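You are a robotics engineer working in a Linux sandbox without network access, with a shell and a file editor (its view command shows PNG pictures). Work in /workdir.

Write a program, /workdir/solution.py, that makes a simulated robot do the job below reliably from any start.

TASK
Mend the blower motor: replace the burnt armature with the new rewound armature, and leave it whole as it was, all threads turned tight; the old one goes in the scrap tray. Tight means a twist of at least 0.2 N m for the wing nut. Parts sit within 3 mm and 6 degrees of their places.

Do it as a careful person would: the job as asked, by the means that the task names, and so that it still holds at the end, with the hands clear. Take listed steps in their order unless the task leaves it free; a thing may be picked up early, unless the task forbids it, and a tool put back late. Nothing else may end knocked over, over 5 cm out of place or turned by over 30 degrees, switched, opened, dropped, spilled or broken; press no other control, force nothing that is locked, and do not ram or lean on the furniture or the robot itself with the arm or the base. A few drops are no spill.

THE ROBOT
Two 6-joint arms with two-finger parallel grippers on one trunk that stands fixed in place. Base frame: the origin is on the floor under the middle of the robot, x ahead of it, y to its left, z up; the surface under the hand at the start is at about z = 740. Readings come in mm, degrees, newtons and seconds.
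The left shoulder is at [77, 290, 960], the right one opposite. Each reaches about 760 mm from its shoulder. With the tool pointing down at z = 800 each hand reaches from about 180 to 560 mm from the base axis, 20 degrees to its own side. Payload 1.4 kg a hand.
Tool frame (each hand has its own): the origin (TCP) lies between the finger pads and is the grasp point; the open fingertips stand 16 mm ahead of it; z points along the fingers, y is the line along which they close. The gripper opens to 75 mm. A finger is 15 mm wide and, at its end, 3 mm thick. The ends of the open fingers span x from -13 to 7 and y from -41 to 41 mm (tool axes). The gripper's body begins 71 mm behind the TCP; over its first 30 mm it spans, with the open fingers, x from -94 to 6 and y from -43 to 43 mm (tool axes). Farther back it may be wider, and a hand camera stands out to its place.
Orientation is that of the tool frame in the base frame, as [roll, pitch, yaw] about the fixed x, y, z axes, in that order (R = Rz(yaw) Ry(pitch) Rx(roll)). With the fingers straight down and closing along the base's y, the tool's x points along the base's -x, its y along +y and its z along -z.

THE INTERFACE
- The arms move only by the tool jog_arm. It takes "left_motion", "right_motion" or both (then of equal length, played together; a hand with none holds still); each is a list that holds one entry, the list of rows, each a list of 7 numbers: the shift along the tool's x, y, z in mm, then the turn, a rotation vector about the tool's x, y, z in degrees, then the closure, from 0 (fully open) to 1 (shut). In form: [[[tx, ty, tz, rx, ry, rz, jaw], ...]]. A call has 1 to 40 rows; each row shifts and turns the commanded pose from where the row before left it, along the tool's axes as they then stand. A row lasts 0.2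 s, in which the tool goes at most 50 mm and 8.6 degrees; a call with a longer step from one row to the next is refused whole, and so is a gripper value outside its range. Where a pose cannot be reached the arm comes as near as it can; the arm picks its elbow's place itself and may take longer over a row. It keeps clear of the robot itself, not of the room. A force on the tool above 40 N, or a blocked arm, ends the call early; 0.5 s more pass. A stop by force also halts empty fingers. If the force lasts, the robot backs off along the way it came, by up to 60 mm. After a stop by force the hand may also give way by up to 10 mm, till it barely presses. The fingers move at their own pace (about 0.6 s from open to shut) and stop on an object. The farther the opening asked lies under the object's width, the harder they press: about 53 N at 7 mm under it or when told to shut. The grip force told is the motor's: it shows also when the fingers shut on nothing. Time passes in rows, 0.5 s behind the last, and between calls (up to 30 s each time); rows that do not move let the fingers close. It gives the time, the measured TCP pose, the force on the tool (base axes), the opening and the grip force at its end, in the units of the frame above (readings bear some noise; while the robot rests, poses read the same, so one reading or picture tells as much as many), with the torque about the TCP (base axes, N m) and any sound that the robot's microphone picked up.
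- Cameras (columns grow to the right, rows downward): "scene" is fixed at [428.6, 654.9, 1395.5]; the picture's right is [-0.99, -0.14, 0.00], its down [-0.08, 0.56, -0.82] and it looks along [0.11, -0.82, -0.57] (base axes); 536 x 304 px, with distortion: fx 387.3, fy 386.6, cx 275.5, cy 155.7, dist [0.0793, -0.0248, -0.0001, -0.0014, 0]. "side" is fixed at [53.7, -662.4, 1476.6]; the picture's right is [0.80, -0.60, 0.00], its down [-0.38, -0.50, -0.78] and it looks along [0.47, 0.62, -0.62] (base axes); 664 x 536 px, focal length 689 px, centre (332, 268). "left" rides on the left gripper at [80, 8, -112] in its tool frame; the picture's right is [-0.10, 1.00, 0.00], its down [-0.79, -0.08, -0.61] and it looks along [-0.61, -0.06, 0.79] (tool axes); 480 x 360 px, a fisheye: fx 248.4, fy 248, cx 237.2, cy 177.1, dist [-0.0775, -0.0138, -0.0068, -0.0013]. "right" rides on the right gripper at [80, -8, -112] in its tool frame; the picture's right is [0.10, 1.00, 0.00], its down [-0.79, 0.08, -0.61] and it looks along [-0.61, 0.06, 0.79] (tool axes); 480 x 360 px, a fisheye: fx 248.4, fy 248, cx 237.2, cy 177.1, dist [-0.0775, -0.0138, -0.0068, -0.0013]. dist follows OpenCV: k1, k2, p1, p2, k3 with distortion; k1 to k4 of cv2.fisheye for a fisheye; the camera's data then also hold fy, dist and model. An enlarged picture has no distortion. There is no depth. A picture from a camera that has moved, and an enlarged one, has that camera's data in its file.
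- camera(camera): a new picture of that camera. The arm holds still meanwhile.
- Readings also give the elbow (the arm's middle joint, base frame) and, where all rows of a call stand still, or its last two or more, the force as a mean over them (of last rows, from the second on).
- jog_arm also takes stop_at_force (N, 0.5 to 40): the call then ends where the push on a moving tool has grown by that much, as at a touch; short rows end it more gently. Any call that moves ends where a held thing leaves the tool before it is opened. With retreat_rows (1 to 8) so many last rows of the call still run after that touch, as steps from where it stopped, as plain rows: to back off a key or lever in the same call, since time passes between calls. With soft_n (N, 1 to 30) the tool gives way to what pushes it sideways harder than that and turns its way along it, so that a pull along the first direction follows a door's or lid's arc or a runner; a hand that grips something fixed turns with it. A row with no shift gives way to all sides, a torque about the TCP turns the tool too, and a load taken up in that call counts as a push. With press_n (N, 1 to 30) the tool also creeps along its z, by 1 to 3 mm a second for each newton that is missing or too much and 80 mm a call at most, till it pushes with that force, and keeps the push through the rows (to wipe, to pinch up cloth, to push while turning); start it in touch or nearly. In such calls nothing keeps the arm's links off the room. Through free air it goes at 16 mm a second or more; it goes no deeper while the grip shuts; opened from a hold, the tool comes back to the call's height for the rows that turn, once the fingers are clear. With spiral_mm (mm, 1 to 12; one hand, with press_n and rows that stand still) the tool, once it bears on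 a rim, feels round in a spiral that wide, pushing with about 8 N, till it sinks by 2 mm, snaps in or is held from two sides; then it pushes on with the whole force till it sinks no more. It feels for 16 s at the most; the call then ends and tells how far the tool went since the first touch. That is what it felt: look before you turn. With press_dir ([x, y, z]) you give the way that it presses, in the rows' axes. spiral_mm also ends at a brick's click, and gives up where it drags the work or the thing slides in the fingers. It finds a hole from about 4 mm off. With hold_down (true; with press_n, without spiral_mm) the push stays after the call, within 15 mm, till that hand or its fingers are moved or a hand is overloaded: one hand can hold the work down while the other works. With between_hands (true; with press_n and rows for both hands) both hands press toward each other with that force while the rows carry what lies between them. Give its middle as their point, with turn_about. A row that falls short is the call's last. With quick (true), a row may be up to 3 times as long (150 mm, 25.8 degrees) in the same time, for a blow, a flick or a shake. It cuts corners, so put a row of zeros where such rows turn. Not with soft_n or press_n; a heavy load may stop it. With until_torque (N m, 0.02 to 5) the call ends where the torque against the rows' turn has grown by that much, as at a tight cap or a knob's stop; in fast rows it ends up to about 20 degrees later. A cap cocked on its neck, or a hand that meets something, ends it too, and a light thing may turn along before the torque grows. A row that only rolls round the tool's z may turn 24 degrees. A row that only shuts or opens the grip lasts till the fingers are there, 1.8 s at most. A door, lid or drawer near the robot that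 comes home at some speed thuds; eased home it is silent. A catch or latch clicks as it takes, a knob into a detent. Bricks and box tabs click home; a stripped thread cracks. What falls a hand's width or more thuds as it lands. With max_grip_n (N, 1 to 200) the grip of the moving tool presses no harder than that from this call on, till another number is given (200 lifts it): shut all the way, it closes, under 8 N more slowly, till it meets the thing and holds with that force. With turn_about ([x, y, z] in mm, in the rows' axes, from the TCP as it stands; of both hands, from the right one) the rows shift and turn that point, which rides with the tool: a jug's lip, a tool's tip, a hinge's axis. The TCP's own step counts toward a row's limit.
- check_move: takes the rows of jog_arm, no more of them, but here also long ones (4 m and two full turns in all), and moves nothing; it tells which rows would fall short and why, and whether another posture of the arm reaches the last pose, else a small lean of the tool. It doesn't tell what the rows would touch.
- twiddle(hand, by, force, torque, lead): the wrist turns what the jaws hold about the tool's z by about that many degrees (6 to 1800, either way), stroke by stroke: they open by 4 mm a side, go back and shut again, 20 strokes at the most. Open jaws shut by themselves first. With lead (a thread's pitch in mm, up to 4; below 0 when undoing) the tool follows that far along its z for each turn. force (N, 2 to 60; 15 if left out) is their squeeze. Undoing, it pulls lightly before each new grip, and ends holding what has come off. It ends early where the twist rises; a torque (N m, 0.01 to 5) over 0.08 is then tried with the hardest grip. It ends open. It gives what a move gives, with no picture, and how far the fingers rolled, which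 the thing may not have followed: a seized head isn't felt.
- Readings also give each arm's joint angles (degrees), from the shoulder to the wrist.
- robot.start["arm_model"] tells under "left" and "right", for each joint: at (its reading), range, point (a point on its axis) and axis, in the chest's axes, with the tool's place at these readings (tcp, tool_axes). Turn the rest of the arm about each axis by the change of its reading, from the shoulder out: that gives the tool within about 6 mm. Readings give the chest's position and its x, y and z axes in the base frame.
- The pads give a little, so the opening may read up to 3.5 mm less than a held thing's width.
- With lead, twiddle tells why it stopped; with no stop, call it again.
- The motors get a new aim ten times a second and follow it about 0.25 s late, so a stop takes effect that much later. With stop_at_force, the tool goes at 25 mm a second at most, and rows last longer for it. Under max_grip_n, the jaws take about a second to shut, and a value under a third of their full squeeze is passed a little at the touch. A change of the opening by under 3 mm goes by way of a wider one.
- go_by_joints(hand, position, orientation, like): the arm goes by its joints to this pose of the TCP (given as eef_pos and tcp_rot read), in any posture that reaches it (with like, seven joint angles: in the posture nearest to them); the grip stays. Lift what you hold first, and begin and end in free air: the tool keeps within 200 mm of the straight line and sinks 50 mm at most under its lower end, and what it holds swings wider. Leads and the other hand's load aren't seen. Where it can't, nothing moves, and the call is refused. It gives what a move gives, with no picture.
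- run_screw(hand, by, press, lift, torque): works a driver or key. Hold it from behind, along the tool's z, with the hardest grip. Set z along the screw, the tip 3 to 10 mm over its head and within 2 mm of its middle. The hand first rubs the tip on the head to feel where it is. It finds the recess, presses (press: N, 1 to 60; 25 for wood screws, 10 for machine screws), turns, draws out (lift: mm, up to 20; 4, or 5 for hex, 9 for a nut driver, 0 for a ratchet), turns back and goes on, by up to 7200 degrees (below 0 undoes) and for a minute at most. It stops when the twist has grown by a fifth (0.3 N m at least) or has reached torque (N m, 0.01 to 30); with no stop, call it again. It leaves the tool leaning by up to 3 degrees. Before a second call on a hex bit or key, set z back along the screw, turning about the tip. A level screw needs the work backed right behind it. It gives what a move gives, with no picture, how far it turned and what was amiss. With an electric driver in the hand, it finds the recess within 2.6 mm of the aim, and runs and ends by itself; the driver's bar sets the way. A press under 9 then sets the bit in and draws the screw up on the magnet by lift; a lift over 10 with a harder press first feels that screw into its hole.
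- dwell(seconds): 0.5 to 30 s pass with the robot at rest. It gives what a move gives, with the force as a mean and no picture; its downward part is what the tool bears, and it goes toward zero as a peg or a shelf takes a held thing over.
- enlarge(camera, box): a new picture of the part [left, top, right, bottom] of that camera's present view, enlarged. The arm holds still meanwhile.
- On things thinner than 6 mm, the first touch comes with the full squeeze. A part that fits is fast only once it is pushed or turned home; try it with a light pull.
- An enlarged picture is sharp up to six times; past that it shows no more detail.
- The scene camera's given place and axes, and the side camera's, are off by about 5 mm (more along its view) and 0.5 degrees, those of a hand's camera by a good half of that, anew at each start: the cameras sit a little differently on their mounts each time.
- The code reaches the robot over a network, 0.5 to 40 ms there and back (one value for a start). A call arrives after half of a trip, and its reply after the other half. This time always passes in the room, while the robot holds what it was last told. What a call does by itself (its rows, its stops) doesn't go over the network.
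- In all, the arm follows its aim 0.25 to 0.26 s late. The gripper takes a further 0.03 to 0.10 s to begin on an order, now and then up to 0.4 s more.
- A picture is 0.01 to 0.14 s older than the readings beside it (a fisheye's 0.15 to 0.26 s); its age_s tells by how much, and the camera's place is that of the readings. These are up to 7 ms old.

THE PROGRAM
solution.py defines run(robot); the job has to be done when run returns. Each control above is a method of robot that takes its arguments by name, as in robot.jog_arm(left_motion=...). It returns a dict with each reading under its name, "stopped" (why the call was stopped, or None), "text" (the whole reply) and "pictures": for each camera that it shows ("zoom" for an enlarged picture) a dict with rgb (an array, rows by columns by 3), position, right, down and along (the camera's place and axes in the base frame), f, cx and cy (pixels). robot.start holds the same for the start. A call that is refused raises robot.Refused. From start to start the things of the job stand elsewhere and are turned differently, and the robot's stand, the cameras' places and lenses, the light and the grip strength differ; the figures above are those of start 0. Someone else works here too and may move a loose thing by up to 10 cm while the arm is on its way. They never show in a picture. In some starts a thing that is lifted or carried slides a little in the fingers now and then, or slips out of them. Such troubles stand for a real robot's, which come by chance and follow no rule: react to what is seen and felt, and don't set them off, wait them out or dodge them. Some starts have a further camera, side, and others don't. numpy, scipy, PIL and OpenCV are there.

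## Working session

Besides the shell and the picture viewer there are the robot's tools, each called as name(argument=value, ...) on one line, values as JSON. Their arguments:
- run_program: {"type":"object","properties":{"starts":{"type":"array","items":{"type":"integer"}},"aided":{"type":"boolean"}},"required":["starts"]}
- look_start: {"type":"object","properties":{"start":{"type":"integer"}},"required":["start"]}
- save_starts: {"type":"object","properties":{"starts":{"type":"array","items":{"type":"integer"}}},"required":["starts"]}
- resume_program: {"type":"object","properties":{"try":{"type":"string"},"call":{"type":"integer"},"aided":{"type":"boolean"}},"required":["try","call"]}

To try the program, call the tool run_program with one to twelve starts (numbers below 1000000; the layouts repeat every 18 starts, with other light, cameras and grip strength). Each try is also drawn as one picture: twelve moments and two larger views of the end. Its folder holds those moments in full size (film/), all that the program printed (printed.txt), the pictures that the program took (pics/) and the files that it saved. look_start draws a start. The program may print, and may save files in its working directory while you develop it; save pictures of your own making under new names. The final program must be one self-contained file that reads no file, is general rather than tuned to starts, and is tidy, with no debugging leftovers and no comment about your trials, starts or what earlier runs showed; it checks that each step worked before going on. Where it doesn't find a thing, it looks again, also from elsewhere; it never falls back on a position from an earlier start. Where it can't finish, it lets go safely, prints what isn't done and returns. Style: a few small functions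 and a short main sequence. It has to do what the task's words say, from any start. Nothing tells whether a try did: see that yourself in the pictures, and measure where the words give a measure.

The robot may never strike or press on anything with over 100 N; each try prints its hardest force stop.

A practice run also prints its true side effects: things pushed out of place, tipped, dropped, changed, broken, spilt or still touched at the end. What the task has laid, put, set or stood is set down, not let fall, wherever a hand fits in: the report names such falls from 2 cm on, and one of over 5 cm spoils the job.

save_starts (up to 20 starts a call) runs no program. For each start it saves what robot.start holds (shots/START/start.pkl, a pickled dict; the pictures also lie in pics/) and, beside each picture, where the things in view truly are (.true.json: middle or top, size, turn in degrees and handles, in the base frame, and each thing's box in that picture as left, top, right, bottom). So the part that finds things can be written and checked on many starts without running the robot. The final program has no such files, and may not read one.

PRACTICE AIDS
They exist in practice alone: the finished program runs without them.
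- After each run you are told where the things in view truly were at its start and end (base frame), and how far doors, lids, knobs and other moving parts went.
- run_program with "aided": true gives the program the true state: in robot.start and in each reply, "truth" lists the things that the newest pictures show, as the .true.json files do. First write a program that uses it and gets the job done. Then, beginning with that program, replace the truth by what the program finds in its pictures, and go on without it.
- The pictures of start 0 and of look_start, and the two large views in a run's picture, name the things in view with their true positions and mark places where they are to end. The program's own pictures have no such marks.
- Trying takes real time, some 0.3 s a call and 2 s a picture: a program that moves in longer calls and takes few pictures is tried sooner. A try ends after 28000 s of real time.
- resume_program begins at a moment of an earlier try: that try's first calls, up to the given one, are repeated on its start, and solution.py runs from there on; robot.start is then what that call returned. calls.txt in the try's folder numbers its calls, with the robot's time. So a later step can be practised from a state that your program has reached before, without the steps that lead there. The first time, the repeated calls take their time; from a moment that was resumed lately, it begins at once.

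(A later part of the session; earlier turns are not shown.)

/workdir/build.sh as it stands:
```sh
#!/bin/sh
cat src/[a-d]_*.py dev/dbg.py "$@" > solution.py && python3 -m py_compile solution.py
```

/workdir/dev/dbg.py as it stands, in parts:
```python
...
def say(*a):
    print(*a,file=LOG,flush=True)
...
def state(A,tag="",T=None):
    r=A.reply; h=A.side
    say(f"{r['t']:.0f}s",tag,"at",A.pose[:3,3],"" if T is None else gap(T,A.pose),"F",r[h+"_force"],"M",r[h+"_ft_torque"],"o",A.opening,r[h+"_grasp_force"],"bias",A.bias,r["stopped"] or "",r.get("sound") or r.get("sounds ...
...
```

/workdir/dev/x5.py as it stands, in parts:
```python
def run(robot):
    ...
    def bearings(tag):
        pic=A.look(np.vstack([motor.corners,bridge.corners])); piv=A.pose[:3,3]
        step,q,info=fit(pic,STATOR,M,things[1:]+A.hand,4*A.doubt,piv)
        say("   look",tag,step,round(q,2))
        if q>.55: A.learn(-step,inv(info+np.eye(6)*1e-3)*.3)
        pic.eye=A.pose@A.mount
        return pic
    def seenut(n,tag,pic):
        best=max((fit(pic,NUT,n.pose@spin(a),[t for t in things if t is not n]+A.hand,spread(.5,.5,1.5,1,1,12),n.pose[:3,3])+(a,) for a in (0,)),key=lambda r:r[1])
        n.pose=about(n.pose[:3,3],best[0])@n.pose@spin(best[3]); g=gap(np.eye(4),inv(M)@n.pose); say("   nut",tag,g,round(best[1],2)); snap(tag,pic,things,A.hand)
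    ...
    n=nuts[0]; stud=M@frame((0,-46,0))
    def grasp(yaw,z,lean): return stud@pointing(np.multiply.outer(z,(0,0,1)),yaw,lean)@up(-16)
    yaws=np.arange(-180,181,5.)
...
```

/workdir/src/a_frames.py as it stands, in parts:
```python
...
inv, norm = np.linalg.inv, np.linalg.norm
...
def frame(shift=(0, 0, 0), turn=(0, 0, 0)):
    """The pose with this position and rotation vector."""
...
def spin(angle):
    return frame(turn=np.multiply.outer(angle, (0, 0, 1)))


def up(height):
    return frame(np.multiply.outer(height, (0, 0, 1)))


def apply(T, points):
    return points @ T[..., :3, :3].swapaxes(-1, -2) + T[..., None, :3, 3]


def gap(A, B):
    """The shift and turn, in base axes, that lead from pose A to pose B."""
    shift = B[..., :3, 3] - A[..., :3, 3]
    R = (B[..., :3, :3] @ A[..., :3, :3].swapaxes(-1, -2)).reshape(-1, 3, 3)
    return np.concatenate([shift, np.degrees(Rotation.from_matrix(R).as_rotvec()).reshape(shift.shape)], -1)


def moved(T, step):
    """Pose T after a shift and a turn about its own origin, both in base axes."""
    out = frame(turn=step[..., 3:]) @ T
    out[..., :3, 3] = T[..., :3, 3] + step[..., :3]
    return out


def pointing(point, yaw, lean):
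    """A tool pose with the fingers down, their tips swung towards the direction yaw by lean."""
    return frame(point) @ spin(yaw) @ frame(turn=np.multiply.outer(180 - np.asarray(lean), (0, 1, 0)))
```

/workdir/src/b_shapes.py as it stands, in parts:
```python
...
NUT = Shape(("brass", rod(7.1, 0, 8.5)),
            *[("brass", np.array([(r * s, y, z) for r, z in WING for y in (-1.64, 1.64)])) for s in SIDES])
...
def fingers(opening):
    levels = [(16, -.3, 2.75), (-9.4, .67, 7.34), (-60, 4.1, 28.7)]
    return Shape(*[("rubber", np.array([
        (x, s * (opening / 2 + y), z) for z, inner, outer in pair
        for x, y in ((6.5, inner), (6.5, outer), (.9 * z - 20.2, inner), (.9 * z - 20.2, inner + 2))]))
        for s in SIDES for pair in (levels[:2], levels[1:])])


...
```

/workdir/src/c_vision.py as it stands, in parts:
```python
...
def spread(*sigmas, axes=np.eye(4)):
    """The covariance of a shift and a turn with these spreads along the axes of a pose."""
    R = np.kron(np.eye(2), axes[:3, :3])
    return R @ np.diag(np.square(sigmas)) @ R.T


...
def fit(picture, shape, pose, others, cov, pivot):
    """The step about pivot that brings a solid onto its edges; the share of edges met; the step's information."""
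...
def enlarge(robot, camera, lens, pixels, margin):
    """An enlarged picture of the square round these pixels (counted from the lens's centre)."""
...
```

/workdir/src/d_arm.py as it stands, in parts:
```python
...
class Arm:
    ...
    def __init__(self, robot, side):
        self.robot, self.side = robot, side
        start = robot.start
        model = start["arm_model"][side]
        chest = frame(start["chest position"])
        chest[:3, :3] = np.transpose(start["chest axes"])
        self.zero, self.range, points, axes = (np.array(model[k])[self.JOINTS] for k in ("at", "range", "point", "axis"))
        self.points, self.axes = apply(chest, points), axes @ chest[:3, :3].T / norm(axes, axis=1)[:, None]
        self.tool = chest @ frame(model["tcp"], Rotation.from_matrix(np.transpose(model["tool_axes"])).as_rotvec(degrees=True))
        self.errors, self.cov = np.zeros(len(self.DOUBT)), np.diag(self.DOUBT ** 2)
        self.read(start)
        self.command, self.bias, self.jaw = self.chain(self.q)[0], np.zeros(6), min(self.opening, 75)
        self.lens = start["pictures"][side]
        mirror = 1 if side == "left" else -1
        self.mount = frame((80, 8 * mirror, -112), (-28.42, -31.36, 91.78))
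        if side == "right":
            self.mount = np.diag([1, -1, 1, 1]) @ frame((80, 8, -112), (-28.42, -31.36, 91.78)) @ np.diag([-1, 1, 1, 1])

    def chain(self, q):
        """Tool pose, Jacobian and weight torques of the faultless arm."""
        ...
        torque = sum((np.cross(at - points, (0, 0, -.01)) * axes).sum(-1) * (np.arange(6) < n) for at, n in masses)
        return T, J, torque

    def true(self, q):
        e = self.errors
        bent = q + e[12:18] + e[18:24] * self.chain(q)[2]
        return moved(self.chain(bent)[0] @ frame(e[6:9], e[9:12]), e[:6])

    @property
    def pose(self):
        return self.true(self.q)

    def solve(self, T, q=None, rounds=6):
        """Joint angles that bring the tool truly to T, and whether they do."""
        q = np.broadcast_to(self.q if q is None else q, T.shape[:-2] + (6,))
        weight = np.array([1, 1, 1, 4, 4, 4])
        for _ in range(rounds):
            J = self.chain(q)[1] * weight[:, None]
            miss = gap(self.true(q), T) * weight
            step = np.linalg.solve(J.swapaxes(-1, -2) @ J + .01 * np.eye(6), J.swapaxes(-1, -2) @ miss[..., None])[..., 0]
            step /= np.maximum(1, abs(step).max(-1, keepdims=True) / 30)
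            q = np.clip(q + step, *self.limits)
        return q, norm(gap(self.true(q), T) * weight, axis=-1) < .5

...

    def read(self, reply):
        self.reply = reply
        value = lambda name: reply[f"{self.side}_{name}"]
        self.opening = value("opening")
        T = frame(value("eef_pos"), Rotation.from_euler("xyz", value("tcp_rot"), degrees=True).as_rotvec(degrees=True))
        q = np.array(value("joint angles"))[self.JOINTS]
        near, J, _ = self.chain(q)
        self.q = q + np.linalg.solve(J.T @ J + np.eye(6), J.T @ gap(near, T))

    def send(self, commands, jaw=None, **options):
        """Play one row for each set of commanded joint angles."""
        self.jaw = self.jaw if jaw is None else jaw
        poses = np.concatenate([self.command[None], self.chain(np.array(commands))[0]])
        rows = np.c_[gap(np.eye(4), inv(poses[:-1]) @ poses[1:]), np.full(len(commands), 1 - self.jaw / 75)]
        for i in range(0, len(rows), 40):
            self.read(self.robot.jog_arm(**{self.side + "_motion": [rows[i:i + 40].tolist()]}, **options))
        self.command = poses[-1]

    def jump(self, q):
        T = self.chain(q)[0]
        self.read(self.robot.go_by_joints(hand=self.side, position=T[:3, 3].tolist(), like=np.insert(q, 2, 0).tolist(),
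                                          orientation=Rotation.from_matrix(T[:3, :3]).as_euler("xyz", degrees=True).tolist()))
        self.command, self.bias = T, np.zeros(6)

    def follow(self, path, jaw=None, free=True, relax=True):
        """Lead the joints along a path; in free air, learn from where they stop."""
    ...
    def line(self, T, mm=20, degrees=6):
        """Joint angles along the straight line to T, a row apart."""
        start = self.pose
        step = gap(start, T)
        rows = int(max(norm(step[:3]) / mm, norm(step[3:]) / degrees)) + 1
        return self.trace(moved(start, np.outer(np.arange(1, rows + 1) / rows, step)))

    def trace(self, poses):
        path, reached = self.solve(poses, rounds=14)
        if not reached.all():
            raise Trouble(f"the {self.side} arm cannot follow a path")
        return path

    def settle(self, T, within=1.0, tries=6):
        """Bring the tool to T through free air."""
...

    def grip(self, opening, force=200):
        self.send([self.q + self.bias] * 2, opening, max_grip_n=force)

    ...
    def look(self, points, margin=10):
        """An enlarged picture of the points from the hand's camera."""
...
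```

View /workdir/my/a.png

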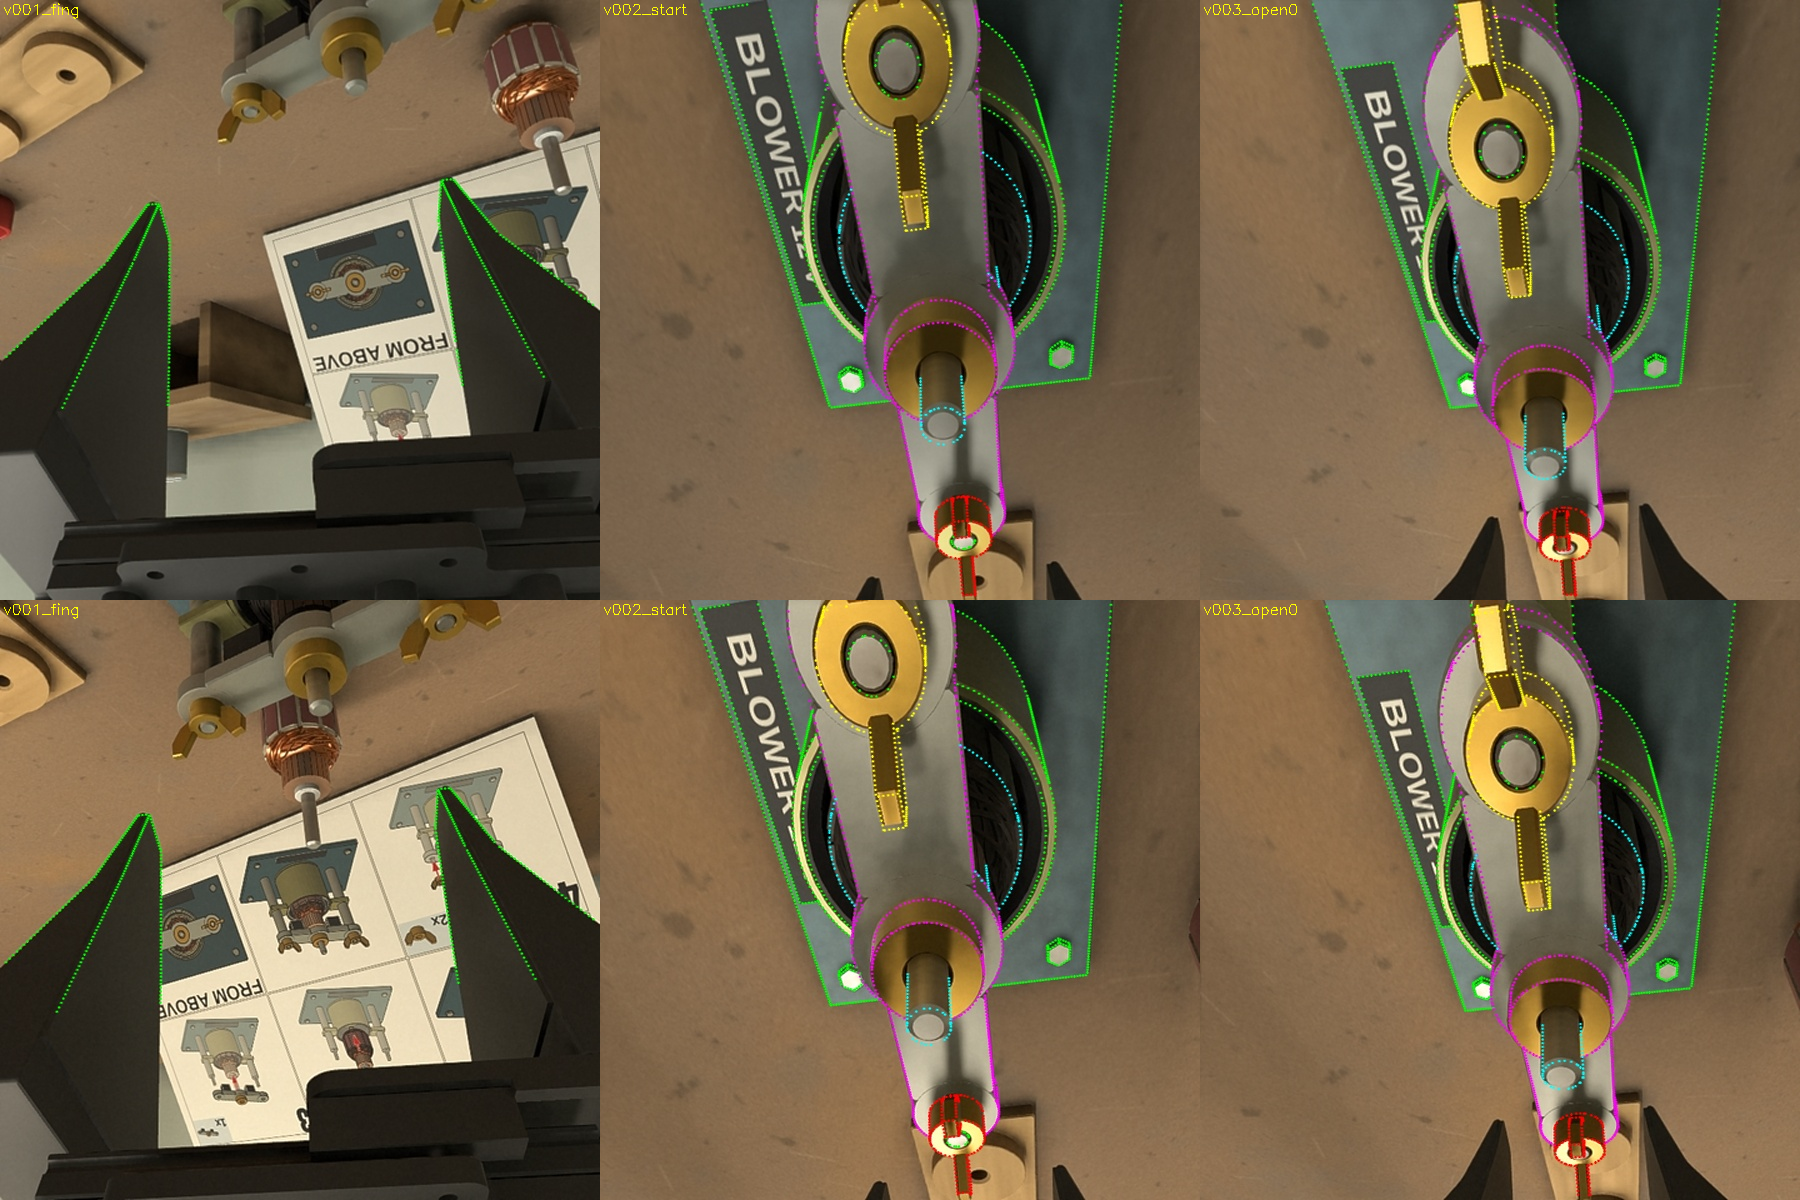

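```bash
cd /workdir; python3 - <<'EOF'
p='src/d_arm.py'; s=open(p).read()
a=s.index("    def send("); b=s.index("    def jump(")
s=s[:a]+'''    def send(self, commands, jaw=None):
        """Play the commanded joint angles, a row each where that is allowed; then set the fingers."""
        rows = []
        for T in self.chain(np.array(commands))[0]:
            step = gap(self.command, T)
            parts = int(max(norm(step[:3]) / 49, norm(step[3:]) / 8.5)) + 1
            for _ in range(parts):
                before, self.command = self.command, moved(self.command, step / parts)
                rows.append([*gap(np.eye(4), inv(before) @ self.command).tolist(), 1 - self.jaw / 75])
        if jaw is not None:
            self.jaw = jaw
            rows.append([0] * 6 + [1 - jaw / 75])
        for i in range(0, len(rows), 40):
            self.read(self.robot.jog_arm(**{self.side + "_motion": [rows[i:i + 40]]}))
            if self.reply["stopped"]:
                self.command, self.bias = self.chain(self.q)[0], np.zeros(6)
                break

'''+s[b:]
s=s.replace('''    def grip(self, opening, force=200):
        self.send([self.q + self.bias] * 2, opening, max_grip_n=force)''','''    def grip(self, opening):
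        self.send([self.q + self.bias], opening)''')
open(p,'w').write(s)
p='dev/x5.py'; s=open(p).read()
a=s.index("    def grasp(")
s=s[:a]+'''    def grasp(yaw,z,lean,tips): 
        return stud@pointing(np.multiply.outer(z+(13.5 if tips else 6.5),(0,0,1)),yaw,lean)@frame((1.5,0,-9) if tips else (-2,0,-13))
    yaws=np.arange(-180,181,5.)
    for lean in (5,10,15,20):
        ok=A.solve(grasp(yaws,106,lean,1),rounds=25)[1]; say(lean,yaws[ok][[0,-1]] if ok.any() else None)
        if ok.sum()>39: break
    lo,hi=yaws[ok][[0,-1]]+[3,-3]
    A.follow(A.line(grasp(az,135,25,1)),45); bearings("over")
    yaw=0; tips=True
    A.follow(A.line(grasp(yaw,110,lean,1))); pic=bearings("turned"); seenut(n,"start",pic)
    z=99.; total=0
    for k in range(30):
        G=grasp(yaw,z,lean,tips)
        A.follow(A.line(G,5)); state(A,"down",G)
        A.settle(G,1.2); state(A,"settled",G)
        if k<2: seenut(n,"open%d"%k,bearings("open"))
        A.grip(0); state(A,"shut",G)
        ys=np.linspace(yaw,hi,int((hi-yaw)/7.3)+2)[1:]
        if k==0:
            for y in (2,4,6): A.follow(A.trace(grasp(yaw+y,z,lean,tips)[None]),free=False,relax=False); state(A,"loosen",grasp(yaw+y,z,lean,tips))
        A.follow(A.trace(grasp(ys,z+np.linspace(0,.5,len(ys)),lean,tips)),free=False); state(A,"turned",grasp(hi,z,lean,tips))
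        n.pose=n.pose@spin(hi-yaw); total+=hi-yaw
        before=A.pose
        A.follow(A.line(up(5)@A.pose),free=False,relax=False); state(A,"pull",before)
        if (A.pose-before)[2,3]>3.5:
            say("free?"); A.follow(A.line(up(10)@A.pose)); state(A,"lift",before); n.pose=A.pose@inv(before)@n.pose; seenut(n,"lifted",bearings("lifted")); break
        A.follow(A.line(before),45,free=False); state(A,"open",before)
        seenut(n,"turn%d_%d"%(k,total),bearings("turn"))
        back=180 if hi-180>=lo and k!=1 else 90
        yaw=hi-back; tips=tips^(back==90); z=(inv(M)@n.pose)[2,3]
        ys=np.linspace(hi,yaw,int((hi-yaw)/7.3)+2)[1:]
        A.follow(A.trace(grasp(ys,z+1,lean,tips)))
'''
open(p,'w').write(s)
EOF
./build.sh dev/x5.py
```

```text
(no output)
```

run_program(starts=[0,3], aided=true)

```text
start 0: the program crashed; ended at 61 s after 43 calls; force stops 0; side effects: bl nut2 is still touched; picture: runs/015_start0/film.png
truly, at the start (base frame, mm): rewound armature middle [634.0, 115.0, 796.0], turned 174.0 degrees; brush bridge middle [497.0, 70.0, 831.0], turned -90.0 degrees; wing nut middle [497.0, 116.0, 848.0], turned -90.0 degrees; wing nut middle [497.0, 24.0, 848.0], turned -90.0 degrees; burnt armature middle [497.0, 70.0, 806.0], turned -90.0 degrees; scrap top [515.0, -350.0, 744.0], turned -90.0 degrees
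truly, at the end (base frame, mm): rewound armature middle [634.0, 115.0, 796.0], turned 174.0 degrees; brush bridge middle [497.0, 70.0, 831.0], turned -90.0 degrees; wing nut middle [497.0, 116.0, 848.0], turned -90.0 degrees; wing nut middle [497.0, 24.0, 849.0], turned -149.0 degrees; burnt armature middle [497.0, 70.0, 806.0], turned -90.0 degrees; scrap top [515.0, -350.0, 744.0], turned -90.0 degrees; leaflet middle [850.0, 54.0, 873.0], turned -95.0 degrees; scrap tray middle [515.0, -350.0, 755.0], turned -90.0 degrees
Traceback (most recent call last):
  File "solution.py", line 522, in run
    A.follow(A.line(up(5)@A.pose),free=False,relax=False); state(A,"pull",before)
             ~~~~~~^^^^^^^^^^^^^^
  File "solution.py", line 400, in line
    return self.trace(moved(start, np.outer(np.arange(1, rows + 1) / rows, step)))
           ~~~~~~~~~~^^^^^^^^^^^^^^^^^^^^^^^^^^^^^^^^^^^^^^^^^^^^^^^^^^^^^^^^^^^^^
  File "solution.py", line 405, in trace
    raise Trouble(f"the {self.side} arm cannot follow a path")
<run_path>.Trouble: the left arm cannot follow a path

start 3: the program crashed; ended at 62 s after 38 calls; force stops 0; side effects: bl nut2 is still touched; picture: runs/015_start3/film.png
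truly, at the start (base frame, mm): rewound armature middle [549.0, 120.0, 796.0], turned 142.0 degrees; brush bridge middle [447.0, 170.0, 831.0], turned -90.0 degrees; wing nut middle [447.0, 216.0, 848.0], turned -90.0 degrees; wing nut middle [447.0, 124.0, 848.0], turned -90.0 degrees; burnt armature middle [447.0, 170.0, 806.0], turned -90.0 degrees; scrap top [465.0, -250.0, 744.0], turned -90.0 degrees; scrap tray middle [465.0, -250.0, 755.0], turned -90.0 degrees
truly, at the end (base frame, mm): rewound armature middle [549.0, 120.0, 796.0], turned 142.0 degrees; brush bridge middle [447.0, 170.0, 831.0], turned -90.0 degrees; wing nut middle [447.0, 216.0, 848.0], turned -90.0 degrees; wing nut middle [447.0, 124.0, 849.0], turned -94.0 degrees; burnt armature middle [447.0, 170.0, 806.0], turned -90.0 degrees; scrap top [465.0, -250.0, 744.0], turned -90.0 degrees; leaflet middle [769.0, 48.0, 873.0], turned -85.0 degrees; scrap tray middle [465.0, -250.0, 755.0], turned -90.0 degrees
Traceback (most recent call last):
  File "solution.py", line 519, in run
    A.follow(A.trace(grasp(ys,z+np.linspace(0,.5,len(ys)),lean,tips)),free=False); state(A,"turned",grasp(hi,z,lean,tips))
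             ~~~~~~~^^^^^^^^^^^^^^^^^^^^^^^^^^^^^^^^^^^^^^^^^^^^^^^^^
  File "solution.py", line 405, in trace
    raise Trouble(f"the {self.side} arm cannot follow a path")
<run_path>.Trouble: the left arm cannot follow a path
```

```bash
cd /workdir; cat runs/015_start3/log.txt | cut -c1-170 | head -90
```

```text
mount [ 0.64 -0.98  2.68 -0.17  0.22 -0.04] 0.9730188 [  82.24    8.37 -109.77]
   look first [ 0.25  0.89 -3.75 -2.01  1.6   3.08] 0.85
5 [-145.   90.]
   look over [-0.   -0.66  1.2  -0.06 -0.04 -0.04] 0.91
   look turned [-1.25  0.55  0.53  0.7   0.1   0.22] 0.91
   nut start [ -0.01 -45.93  98.68  -0.03  -0.03  88.91] 0.89
11s down at [444.19 123.71 862.09] [-0.53 -0.29  0.76 -0.09  0.13  0.01] F [-0.7, 0.5, -0.6] M [-0.01, -0.01, 0.0] o 45.0 0.1 bias [-0.07 -0.06  0.04 -0.16 -0.03 -0.01]  
11s settled at [444.19 123.71 862.09] [-0.53 -0.29  0.76 -0.09  0.13  0.01] F [-0.7, 0.5, -0.6] M [-0.01, -0.01, 0.0] o 45.0 0.1 bias [-0.07 -0.06  0.04 -0.16 -0.03 -0.01
   look open [-0.15 -0.51  0.28  0.05  0.03 -0.06] 0.91
   nut open0 [ -0.03 -46.11  98.64   0.05  -0.15  89.8 ] 0.89
13s shut at [444.72 124.68 861.73] [ 0.    0.68  0.39 -0.3   0.14  0.17] F [-0.1, -0.6, -0.2] M [0.04, 0.04, -0.02] o 30.6 53.6 bias [-0.07 -0.06  0.04 -0.16 -0.03 -0.01]
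14s loosen at [444.6  124.1  861.72] [-0.13  0.18  0.39 -0.2   0.08 -0.74] F [2.1, -0.3, 1.1] M [-0.21, -0.02, -0.07] o 30.6 54.1 bias [-0.07 -0.06  0.04 -0.16 -0.03 -0.0
14s loosen at [445.25 124.92 861.84] [ 0.53  1.08  0.51 -0.11 -0.15 -0.38] F [2.5, -1.3, -0.1] M [-0.02, -0.01, -0.08] o 30.6 53.5 bias [-0.07 -0.06  0.04 -0.16 -0.03 -0.
15s loosen at [444.53 123.82 861.43] [-0.21  0.06  0.09 -0.07  0.02 -0.91] F [-0.9, 2.0, 1.1] M [-0.22, 0.04, -0.09] o 30.6 53.9 bias [-0.07 -0.06  0.04 -0.16 -0.03 -0.01
19s turned at [448.   122.83 861.75] [ 1.12  1.11  0.41 -0.14 -0.16 -0.28] F [0.1, 0.2, 1.6] M [-0.03, -0.08, -0.02] o 30.6 53.8 bias [-0.07 -0.06  0.04 -0.16 -0.03 -0.01
20s pull at [447.4  123.63 862.45] [-0.6   0.8   0.7   0.12  0.13  0.03] F [-1.0, 1.0, -5.4] M [-0.01, 0.05, -0.01] o 30.6 54.2 bias [-0.07 -0.06  0.04 -0.16 -0.03 -0.01]
21s open at [448.01 123.32 861.65] [ 0.01  0.49 -0.1   0.03  0.02  0.03] F [-0.7, 1.6, 0.0] M [0.01, 0.02, -0.04] o 45.6 0.0 bias [-0.07 -0.06  0.04 -0.16 -0.03 -0.01]  
   look turn [ 1.08  1.35 -0.27  0.11 -0.66 -0.05] 0.9
   nut turn0_87 [ -0.02 -45.98  99.38   0.03  -0.53 176.95] 0.91
29s down at [448.25 125.67 861.31] [ 1.13 -0.61 -0.4  -0.18 -0.29 -0.05] F [-1.3, 1.7, -0.6] M [-0.07, -0.04, -0.04] o 45.6 0.1 bias [ 0.   -0.09 -0.21  0.06 -0.05  0.09]
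30s settled at [447.28 126.97 861.49] [ 0.16  0.69 -0.22 -0.1   0.04  0.  ] F [1.1, -0.3, 0.4] M [0.04, 0.03, -0.05] o 45.6 0.1 bias [ 0.   -0.09 -0.25  0.09 -0.05  0.09]
   look open [-0.99 -0.11 -0.69 -0.24 -0.15  0.  ] 0.87
   nut open1 [  0.03 -46.07  99.44  -0.16  -0.29 176.33] 0.94
32s shut at [447.37 127.08 862.26] [0.25 0.81 0.55 0.16 0.35 0.09] F [-2.0, -0.1, -0.3] M [-0.05, -0.03, -0.02] o 30.6 54.3 bias [ 0.   -0.09 -0.25  0.09 -0.05  0.09]  
38s turned at [447.12 121.83 862.54] [ 0.24  0.11  0.83  0.05 -0.13 -0.24] F [-0.7, 0.5, -0.9] M [0.0, 0.11, 0.01] o 30.6 54.0 bias [ 0.   -0.09 -0.25  0.09 -0.05  0.09] 
39s pull at [446.84 122.63 863.25] [-0.28  0.8   0.71  0.09  0.17 -0.  ] F [-1.3, -0.7, -6.9] M [-0.05, -0.27, -0.02] o 30.6 53.5 bias [ 0.   -0.09 -0.25  0.09 -0.05  0.0
40s open at [447.42 121.84 862.63] [ 0.3   0.01  0.09 -0.    0.01 -0.04] F [0.7, -0.4, 0.3] M [0.01, 0.03, 0.01] o 44.6 0.0 bias [ 0.   -0.09 -0.25  0.09 -0.05  0.09]  
   look turn [ 0.65  0.52  0.54  0.06 -0.02  0.06] 0.91
   nut turn1_267 [  0.02 -45.94  99.77   0.42   0.01  -3.53] 0.93
45s down at [447.85 124.15 858.92] [-0.01  0.2  -0.47 -0.08 -0.2   0.01] F [-0.8, 0.1, -0.8] M [-0.02, -0.04, 0.0] o 44.6 0.1 bias [ 0.13  0.1  -0.39  0.28  0.04  0.08]  
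45s settled at [447.85 124.15 858.92] [-0.01  0.2  -0.47 -0.08 -0.2   0.01] F [-0.8, 0.1, -0.8] M [-0.02, -0.04, 0.0] o 44.6 0.1 bias [ 0.13  0.1  -0.39  0.28  0.04  0.08
46s shut at [447.85 123.85 858.72] [-0.01 -0.11 -0.68 -0.18 -0.2   0.05] F [-1.3, -0.2, -0.9] M [-0.08, -0.03, -0.05] o 12.3 53.9 bias [ 0.13  0.1  -0.39  0.28  0.04  0.0
50s turned at [446.6  124.42 858.41] [-0.45 -0.44 -0.98  0.31  0.33 -0.25] F [-0.6, 1.3, 0.4] M [0.03, -0.11, -0.07] o 12.3 54.0 bias [ 0.13  0.1  -0.39  0.28  0.04  0.08
51s pull at [445.63 124.61 859.02] [-0.97  0.19  0.6   0.21  0.31 -0.11] F [-3.5, 0.7, -5.5] M [-0.09, -0.18, -0.04] o 12.3 54.0 bias [ 0.13  0.1  -0.39  0.28  0.04  0.08
52s open at [446.11 124.31 858.82] [-0.49 -0.11  0.41  0.16  0.22 -0.07] F [-0.7, 0.4, -0.9] M [-0.03, 0.02, 0.0] o 45.3 0.0 bias [ 0.13  0.1  -0.39  0.28  0.04  0.08]  
   look turn [-0.53 -1.14 -0.15  0.03  0.04 -0.1 ] 0.89
   nut turn2_357 [ -0.01 -45.93  99.99  -0.2   -0.01  84.96] 0.86
60s down at [447.65 122.7  859.07] [ 0.69 -0.44 -0.55 -0.07 -0.16 -0.05] F [1.6, -0.1, -0.1] M [0.0, -0.02, 0.02] o 45.3 0.1 bias [ 0.08  0.   -0.45  0.26 -0.1  -0.01]  
60s settled at [447.65 122.7  859.07] [ 0.69 -0.44 -0.55 -0.07 -0.16 -0.05] F [1.6, -0.1, -0.1] M [0.0, -0.02, 0.02] o 45.3 0.1 bias [ 0.08  0.   -0.45  0.26 -0.1  -0.01]
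62s shut at [447.24 123.01 860.35] [ 0.28 -0.13  0.74 -0.02 -0.05 -0.01] F [1.3, -1.1, 0.0] M [0.0, 0.0, 0.0] o 12.3 54.4 bias [ 0.08  0.   -0.45  0.26 -0.1  -0.01]  
```

```bash
cd /workdir; python3 - <<'EOF'
p='src/d_arm.py'; s=open(p).read()
s=s.replace('''    def solve(self, T, q=None, rounds=6):
        """Joint angles that bring the tool truly to T, and whether they do."""''','''    def solve(self, T, q=None, rounds=16, margin=1):
        """Joint angles, so many degrees inside their range, that bring the tool truly to T; and whether they do."""''')
s=s.replace("q = np.clip(q + step, *self.limits)","q = np.clip(q + step, self.range[:, 0] + margin, self.range[:, 1] - margin)")
a=s.index("    @property\n    def limits"); b=s.index("    def read(")
s=s[:a]+s[b:]
s=s.replace("        self.points, self.axes =","        self.range[2, 0] = 24\n        self.points, self.axes =")
s=s.replace("self.solve(poses, rounds=14)","self.solve(poses)")
open(p,'w').write(s)
p='dev/x5.py'; s=open(p).read()
s=s.replace("rounds=25)","rounds=25,margin=4)").replace("+[3,-3]","")
s=s.replace('''        back=180 if''','''        if k==0:
            az0=(lo+hi)/2; L=max(lean,10)
            def finger(ang,z): return stud@pointing(np.c_[12*np.cos(np.radians(ang)),12*np.sin(np.radians(ang)),z+12+0*ang],az0,L)@up(-16)
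            for turns in (2,2,1,1):
                g=gap(np.eye(4),inv(M)@n.pose); a=g[5]+90; z=g[2]
                A.follow(A.line(up(20)@A.pose)); A.follow(A.line(finger(np.array([a]),z+14)[0]),0)
                A.follow(A.line(finger(np.array([a]),z)[0],5)); state(A,"crank0",finger(np.array([a]),z)[0])
                ang=np.arange(30,turns*360+61,30.); P=finger(a+ang,z+ang/360)
                A.follow(A.trace(P),free=False); state(A,"crank1",P[-1])
                A.follow(A.line(finger(np.array([a+ang[-1]-15]),z+turns+14)[0],6),45)
                pic=bearings("cranked"); n.pose=n.pose@up(turns)
                best=max((fit(pic,NUT,n.pose@spin(b),[t for t in things if t is not n]+A.hand,spread(.5,.5,1.5,1,1,12),n.pose[:3,3])+(b,) for b in range(-60,91,30)),key=lambda r:r[1])
                n.pose=n.pose@spin(best[3]+best[0][5]); seenut(n,"cranked",pic)
            g=gap(np.eye(4),inv(M)@n.pose); z=g[2]; m=np.ceil((lo-g[5])/90); yaw=g[5]+90*m; tips=m%2==1
            A.follow(A.line(grasp(yaw,z+14,lean,tips))); continue
        back=180 if''').replace(" and k!=1","")
open(p,'w').write(s)
EOF
./build.sh dev/x5.py
```

```text
(no output)
```

run_program(starts=[0,3], aided=true)

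```text
start 0: the program crashed; ended at 21 s after 19 calls; force stops 0; side effects: none; picture: runs/016_start0/film.png
truly, at the start (base frame, mm): rewound armature middle [634.0, 115.0, 796.0], turned 174.0 degrees; brush bridge middle [497.0, 70.0, 831.0], turned -90.0 degrees; wing nut middle [497.0, 116.0, 848.0], turned -90.0 degrees; wing nut middle [497.0, 24.0, 848.0], turned -90.0 degrees; burnt armature middle [497.0, 70.0, 806.0], turned -90.0 degrees; scrap top [515.0, -350.0, 744.0], turned -90.0 degrees
truly, at the end (base frame, mm): rewound armature middle [634.0, 115.0, 796.0], turned 174.0 degrees; brush bridge middle [497.0, 70.0, 831.0], turned -90.0 degrees; wing nut middle [497.0, 116.0, 848.0], turned -90.0 degrees; wing nut middle [497.0, 24.0, 848.0], turned -56.0 degrees; burnt armature middle [497.0, 70.0, 806.0], turned -90.0 degrees; scrap top [515.0, -350.0, 744.0], turned -90.0 degrees; leaflet middle [850.0, 54.0, 873.0], turned -95.0 degrees; scrap tray middle [515.0, -350.0, 755.0], turned -90.0 degrees
Traceback (most recent call last):
  File "solution.py", line 529, in run
    A.follow(A.line(up(20)@A.pose)); A.follow(A.line(finger(np.array([a]),z+14)[0]),0)
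             ~~~~~~^^^^^^^^^^^^^^^
  File "solution.py", line 397, in line
    return self.trace(moved(start, np.outer(np.arange(1, rows + 1) / rows, step)))
           ~~~~~~~~~~^^^^^^^^^^^^^^^^^^^^^^^^^^^^^^^^^^^^^^^^^^^^^^^^^^^^^^^^^^^^^
  File "solution.py", line 402, in trace
    raise Trouble(f"the {self.side} arm cannot follow a path")
<run_path>.Trouble: the left arm cannot follow a path

start 3: the program crashed; ended at 164 s after 80 calls; force stops 0; side effects: none; picture: runs/016_start3/film.png
truly, at the start (base frame, mm): rewound armature middle [549.0, 120.0, 796.0], turned 142.0 degrees; brush bridge middle [447.0, 170.0, 831.0], turned -90.0 degrees; wing nut middle [447.0, 216.0, 848.0], turned -90.0 degrees; wing nut middle [447.0, 124.0, 848.0], turned -90.0 degrees; burnt armature middle [447.0, 170.0, 806.0], turned -90.0 degrees; scrap top [465.0, -250.0, 744.0], turned -90.0 degrees; scrap tray middle [465.0, -250.0, 755.0], turned -90.0 degrees
truly, at the end (base frame, mm): rewound armature middle [549.0, 120.0, 796.0], turned 142.0 degrees; brush bridge middle [447.0, 170.0, 831.0], turned -90.0 degrees; wing nut middle [447.0, 216.0, 848.0], turned -90.0 degrees; wing nut middle [447.0, 124.0, 851.0], turned 179.0 degrees; burnt armature middle [447.0, 170.0, 806.0], turned -90.0 degrees; scrap top [465.0, -250.0, 744.0], turned -90.0 degrees; leaflet middle [769.0, 48.0, 873.0], turned -85.0 degrees; scrap tray middle [465.0, -250.0, 755.0], turned -90.0 degrees
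Traceback (most recent call last):
  File "solution.py", line 542, in run
    A.follow(A.trace(grasp(ys,z+1,lean,tips)))
             ~~~~~~~^^^^^^^^^^^^^^^^^^^^^^^^^
  File "solution.py", line 402, in trace
    raise Trouble(f"the {self.side} arm cannot follow a path")
<run_path>.Trouble: the left arm cannot follow a path
```

```bash
cd /workdir; for s in 3 0; do cat runs/016_start$s/log.txt | grep -v "settled\|loosen\| open at\|down at" | sed 's/bias \[[^]]*\]//' | cut -c1-170 | tail -n +6; done
```

```text
   nut start [ -0.03 -45.82  98.82  -0.09  -0.03  88.56] 0.87
   look open [0.18 0.45 0.02 0.01 0.13 0.06] 0.91
   nut open0 [ -0.01 -45.93  98.75  -0.02  -0.08  89.71] 0.86
14s shut at [445.02 123.92 861.15] [ 0.3  -0.08 -0.18 -0.01  0.08  0.01] F [0.6, 0.9, -0.8] M [0.0, -0.02, 0.04] o 30.5 53.3   
20s turned at [448.39 123.24 861.23] [ 1.39  1.52 -0.1   0.28 -0.03 -0.27] F [-1.0, -0.1, 0.5] M [0.01, -0.18, -0.03] o 30.5 54.1   
21s pull at [447.7  124.14 861.73] [-0.69  0.9   0.5   0.18  0.21  0.03] F [-5.2, 1.7, -6.2] M [-0.01, -0.13, 0.03] o 30.5 54.2   
   look turn [ 1.46  0.43  0.12  0.48 -0.41 -0.05] 0.9
   nut turn0_90 [  0.06 -45.8   99.16   0.08  -0.41 179.98] 0.92
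32s crank0 at [442.91 113.38 867.99] [-1.57  0.21  1.07 -0.16 -0.13  0.11] F [-2.2, 0.8, -0.5] M [0.0, 0.01, 0.01] o 0.0 41.9   
38s crank1 at [454.3  118.74 870.5 ] [-0.57 -0.43  1.41  0.25 -0.12 -0.34] F [-1.1, -0.3, -0.2] M [-0.01, -0.02, 0.04] o 0.0 41.5   
   look cranked [-0.12 -1.25 -0.18 -0.04  0.    0.01] 0.86
   nut cranked [ -0.27 -45.88  99.38  -0.15  -0.42 179.11] 0.93
46s crank0 at [444.34 112.49 869.79] [ 0.05 -0.68  2.65 -0.23 -0.22  0.23] F [1.5, -0.2, 0.1] M [0.01, 0.04, -0.02] o 0.0 42.2   
52s crank1 at [455.15 117.95 871.22] [ 0.37 -1.06  1.92  0.   -0.08 -0.34] F [3.3, -2.2, 0.5] M [-0.01, 0.06, 0.0] o 0.0 41.8   
   look cranked [ 0.07 -0.03 -0.12  0.03 -0.05  0.02] 0.88
   nut cranked [ -0.46 -45.73  99.67  -0.2   -0.35 179.33] 0.96
60s crank0 at [445.35 113.2  870.61] [ 1.01  0.03  3.19 -0.07 -0.37 -0.08] F [1.8, -0.6, 0.6] M [0.0, 0.02, 0.01] o 0.0 39.1   
63s crank1 at [454.55 116.97 870.42] [-0.25 -2.08  1.83  0.01 -0.11 -0.07] F [-1.2, 0.6, -0.2] M [0.0, -0.03, -0.02] o 0.0 38.8   
   look cranked [-0.06 -0.33 -0.06 -0.    0.   -0.07] 0.88
   nut cranked [ -0.54 -45.7   99.75  -0.13  -0.28 179.76] 0.96
71s crank0 at [444.73 113.4  868.43] [0.3  0.23 0.92 0.01 0.07 0.06] F [-2.6, 0.8, -0.6] M [-0.05, -0.04, -0.02] o 0.0 41.9   
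75s crank1 at [455.77 118.1  870.71] [ 0.92 -1.03  2.03 -0.07 -0.53 -0.2 ] F [-1.6, 1.0, -0.8] M [0.0, -0.01, 0.03] o 0.0 41.6   
   look cranked [0.04 0.65 0.08 0.06 0.02 0.01] 0.87
   nut cranked [  -0.62  -45.67   99.87   -0.05    0.17 -179.24] 0.97
   look open [-0.89 -0.83 -0.7  -0.09 -0.06 -0.19] 0.88
   nut open1 [  -0.23  -45.76   99.75   -0.05   -0.05 -178.88] 0.98
85s shut at [447.38 127.14 864.24] [ 0.41  0.86  2.03 -0.05  0.19  0.06] F [-1.9, 1.1, -0.6] M [-0.08, -0.13, 0.01] o 30.5 54.0   
91s turned at [447.13 121.25 864.32] [ 0.13 -0.48  2.11 -0.27 -0.11 -0.36] F [1.5, -0.3, 1.4] M [-0.04, 0.14, -0.05] o 30.6 54.3   
92s pull at [446.94 122.03 864.93] [-0.19  0.79  0.61 -0.06  0.13  0.12] F [-0.9, 0.6, -5.9] M [-0.03, -0.08, -0.02] o 30.6 53.9   
   look turn [ 0.55 -0.27  0.49  0.09  0.03  0.04] 0.9
   nut turn1_269 [  0.03 -45.79  99.66   0.31   0.09   0.18] 0.93
103s shut at [446.79 126.11 860.12] [-0.21 -0.17 -1.88 -0.01  0.11  0.01] F [0.5, 0.2, 0.4] M [0.0, 0.0, 0.02] o 30.5 54.0   
109s turned at [446.7  122.47 860.44] [-0.3   0.75 -1.56 -0.    0.26  0.04] F [0.2, -0.6, 0.5] M [0.05, -0.01, -0.01] o 30.5 53.9   
110s pull at [446.41 122.87 860.84] [-0.3   0.4   0.4   0.02  0.1   0.08] F [-0.9, 0.3, -2.7] M [-0.08, -0.06, -0.02] o 30.5 54.2   
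   look turn [ 0.1   0.23  0.21  0.02 -0.05  0.07] 0.9
   nut turn2_449 [  0.07 -45.68 100.17   0.16  -0.75 179.89] 0.93
120s shut at [446.67 125.79 861.73] [-0.33 -0.49 -0.77  0.07 -0.05  0.17] F [1.7, -1.2, 0.5] M [0.05, -0.04, 0.01] o 30.5 54.1   
126s turned at [446.8  122.64 861.84] [-0.2   0.92 -0.67 -0.01  0.34 -0.14] F [-1.6, 0.1, -2.0] M [-0.11, -0.1, 0.02] o 30.5 53.6   
127s pull at [445.84 123.34 862.63] [-0.96  0.69  0.79  0.08  0.23 -0.07] F [-3.1, -0.2, -7.7] M [-0.01, -0.02, -0.02] o 30.5 53.9   
   look turn [ 0.02  0.12  0.02 -0.    0.01  0.04] 0.91
   nut turn3_629 [  0.08 -45.58 100.54   0.55   0.21  -0.47] 0.92
138s shut at [446.77 126.39 863.3 ] [-0.23  0.11  0.43 -0.08  0.04  0.21] F [1.3, -0.7, -0.3] M [-0.01, 0.04, 0.03] o 30.6 54.1   
144s turned at [447.   122.03 863.51] [-0.    0.31  0.64  0.14  0.22 -0.44] F [1.9, -0.2, 1.0] M [0.04, -0.04, -0.03] o 30.6 54.3   
145s pull at [446.8  121.84 864.02] [-0.2  -0.19  0.51  0.04  0.   -0.12] F [3.8, -1.4, -3.4] M [0.03, -0.01, 0.09] o 30.6 54.4   
   look turn [-0.13 -0.68  0.03 -0.03  0.   -0.04] 0.89
   nut turn4_809 [  0.03 -45.58 101.03   0.25  -0.96 178.96] 0.9
156s shut at [446.98 126.54 863.4 ] [-0.02  0.26  0.04 -0.1  -0.08  0.06] F [1.1, 0.2, 0.5] M [0.12, 0.01, -0.04] o 30.5 53.7   
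162s turned at [446.63 122.38 863.7 ] [-0.37  0.66  0.34  0.11  0.17 -0.04] F [2.3, -1.6, -1.2] M [0.0, 0.05, 0.01] o 30.5 54.3   
163s pull at [446.13 122.68 864.1 ] [-0.5   0.3   0.39  0.01  0.14  0.02] F [-0.4, 0.5, -4.6] M [-0.06, 0.03, -0.06] o 30.5 53.6   
   look turn [-0.4  -0.42 -0.06 -0.03  0.04 -0.08] 0.89
   nut turn5_989 [  0.04 -45.58 101.5    0.67   0.16  -0.98] 0.91
20 [-100.   35.]
   look over [-1.32 -2.84  2.66 -0.09 -0.16 -0.23] 0.89
   look turned [ 1.24  1.18  1.1   0.48 -0.1   0.21] 0.89
   nut start [  0.08 -45.98  99.     0.     0.03  90.21] 0.83
   look open [-0.13 -0.5  -0.   -0.01 -0.05 -0.05] 0.89
   nut open0 [  0.13 -46.01  99.01   0.08   0.11  88.45] 0.83
13s shut at [492.55  23.94 860.48] [ 0.04 -0.06  0.03 -0.13  0.16  0.15] F [2.8, -1.6, 2.0] M [0.0, 0.03, 0.01] o 30.6 53.0   
18s turned at [494.83  21.7  860.58] [ 1.51  0.27  0.14 -0.17 -0.17 -0.28] F [-0.1, 0.6, -0.2] M [0.03, 0.1, 0.01] o 30.6 53.1   
19s pull at [492.38  23.5  856.37] [-2.45  1.8  -4.21  0.8   1.31  0.06] F [-2.3, 2.3, -1.4] M [-0.34, -0.28, -0.04] o 30.6 52.5   
   look turn [ 1.43 -0.46  0.28  0.03 -0.04  0.12] 0.86
   nut turn0_35 [  0.07 -45.95  98.93   0.2   -0.24 124.54] 0.95
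```

```bash
cd /workdir; python3 - <<'EOF'
p='dev/x5.py'; s=open(p).read()
a=s.index("    yaws=np.arange"); 
s=s[:a]+'''    for j,vals in ((3,(78,80,82,84,85,86,87,87.9)),(2,(14,16,18,20,24,28))):
      for j5,j6 in ((90,0),(70,-70),(110,70),(70,70),(110,-70)):
        out=[]
        for v in vals:
            q=np.array([25,45,55,60,j5,j6],float); q[j]=v
            if j==2: q[1]=60
            g=gap(np.eye(4),inv(A.command)@A.chain(q)[0]); t=robot.check_move(left_motion=[[[*g.tolist(),0]]])["text"]
            out.append("ok" if "every row" in t else t[35:120])
        say(j,j5,j6,out)
    lean=10
    A.follow(A.line(grasp(az,135,25,1)),45); bearings("over")
    G=grasp(0,99,lean,1); A.follow(A.line(up(12)@G)); bearings("over"); A.follow(A.line(G,5)); A.settle(G); A.grip(0)
    A.follow(A.trace(grasp(np.arange(5,46,5.),99,lean,1)),45,free=False); n.pose=n.pose@spin(45); seenut(n,"loose",bearings("loose"))
    def finger(ang,z): return stud@pointing(np.c_[12*np.cos(np.radians(ang)),12*np.sin(np.radians(ang)),z+0*ang],-25,lean)@up(-16)
    lens=robot.start["pictures"]["side"]
    def side():
        c=(apply(stud,np.array([[0,0,112.]]))-lens["position"])@np.array([lens["right"],lens["down"],lens["along"]]).T
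        enlarge(robot,"side",lens,c[:,:2]/c[:,2:]*lens["f"],10)
    a=45.
    A.follow(A.line(up(20)@A.pose)); A.follow(A.line(finger(np.array([a]),125)[0]),0)
    for z in (111,109):
        A.follow(A.line(finger(np.array([a]),z)[0],5)); A.settle(finger(np.array([a]),z)[0],.8)
        for k in range(4):
            P=finger(a+np.array([20,40,60.]),z); a+=60; A.follow(A.trace(P),free=False); state(A,"crank",P[-1]); A.look(n.corners); side()
'''
open('dev/x6.py','w').write(s)
EOF
./build.sh dev/x6.py
```

```text
(no output)
```

run_program(starts=[3], aided=true)

```text
start 3: the program ran to its end; ended at 47 s after 118 calls; force stops 0; side effects: bl nut2 is still touched; picture: runs/017_start3/film.png
truly, at the start (base frame, mm): rewound armature middle [549.0, 120.0, 796.0], turned 142.0 degrees; brush bridge middle [447.0, 170.0, 831.0], turned -90.0 degrees; wing nut middle [447.0, 216.0, 848.0], turned -90.0 degrees; wing nut middle [447.0, 124.0, 848.0], turned -90.0 degrees; burnt armature middle [447.0, 170.0, 806.0], turned -90.0 degrees; scrap top [465.0, -250.0, 744.0], turned -90.0 degrees; scrap tray middle [465.0, -250.0, 755.0], turned -90.0 degrees
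truly, at the end (base frame, mm): rewound armature middle [549.0, 120.0, 796.0], turned 142.0 degrees; brush bridge middle [447.0, 170.0, 831.0], turned -90.0 degrees; wing nut middle [447.0, 216.0, 848.0], turned -90.0 degrees; wing nut middle [447.0, 124.0, 848.0], turned -13.0 degrees; burnt armature middle [447.0, 170.0, 806.0], turned -90.0 degrees; scrap top [465.0, -250.0, 744.0], turned -90.0 degrees; leaflet middle [769.0, 48.0, 873.0], turned -85.0 degrees; scrap tray middle [465.0, -250.0, 755.0], turned -90.0 degrees
```

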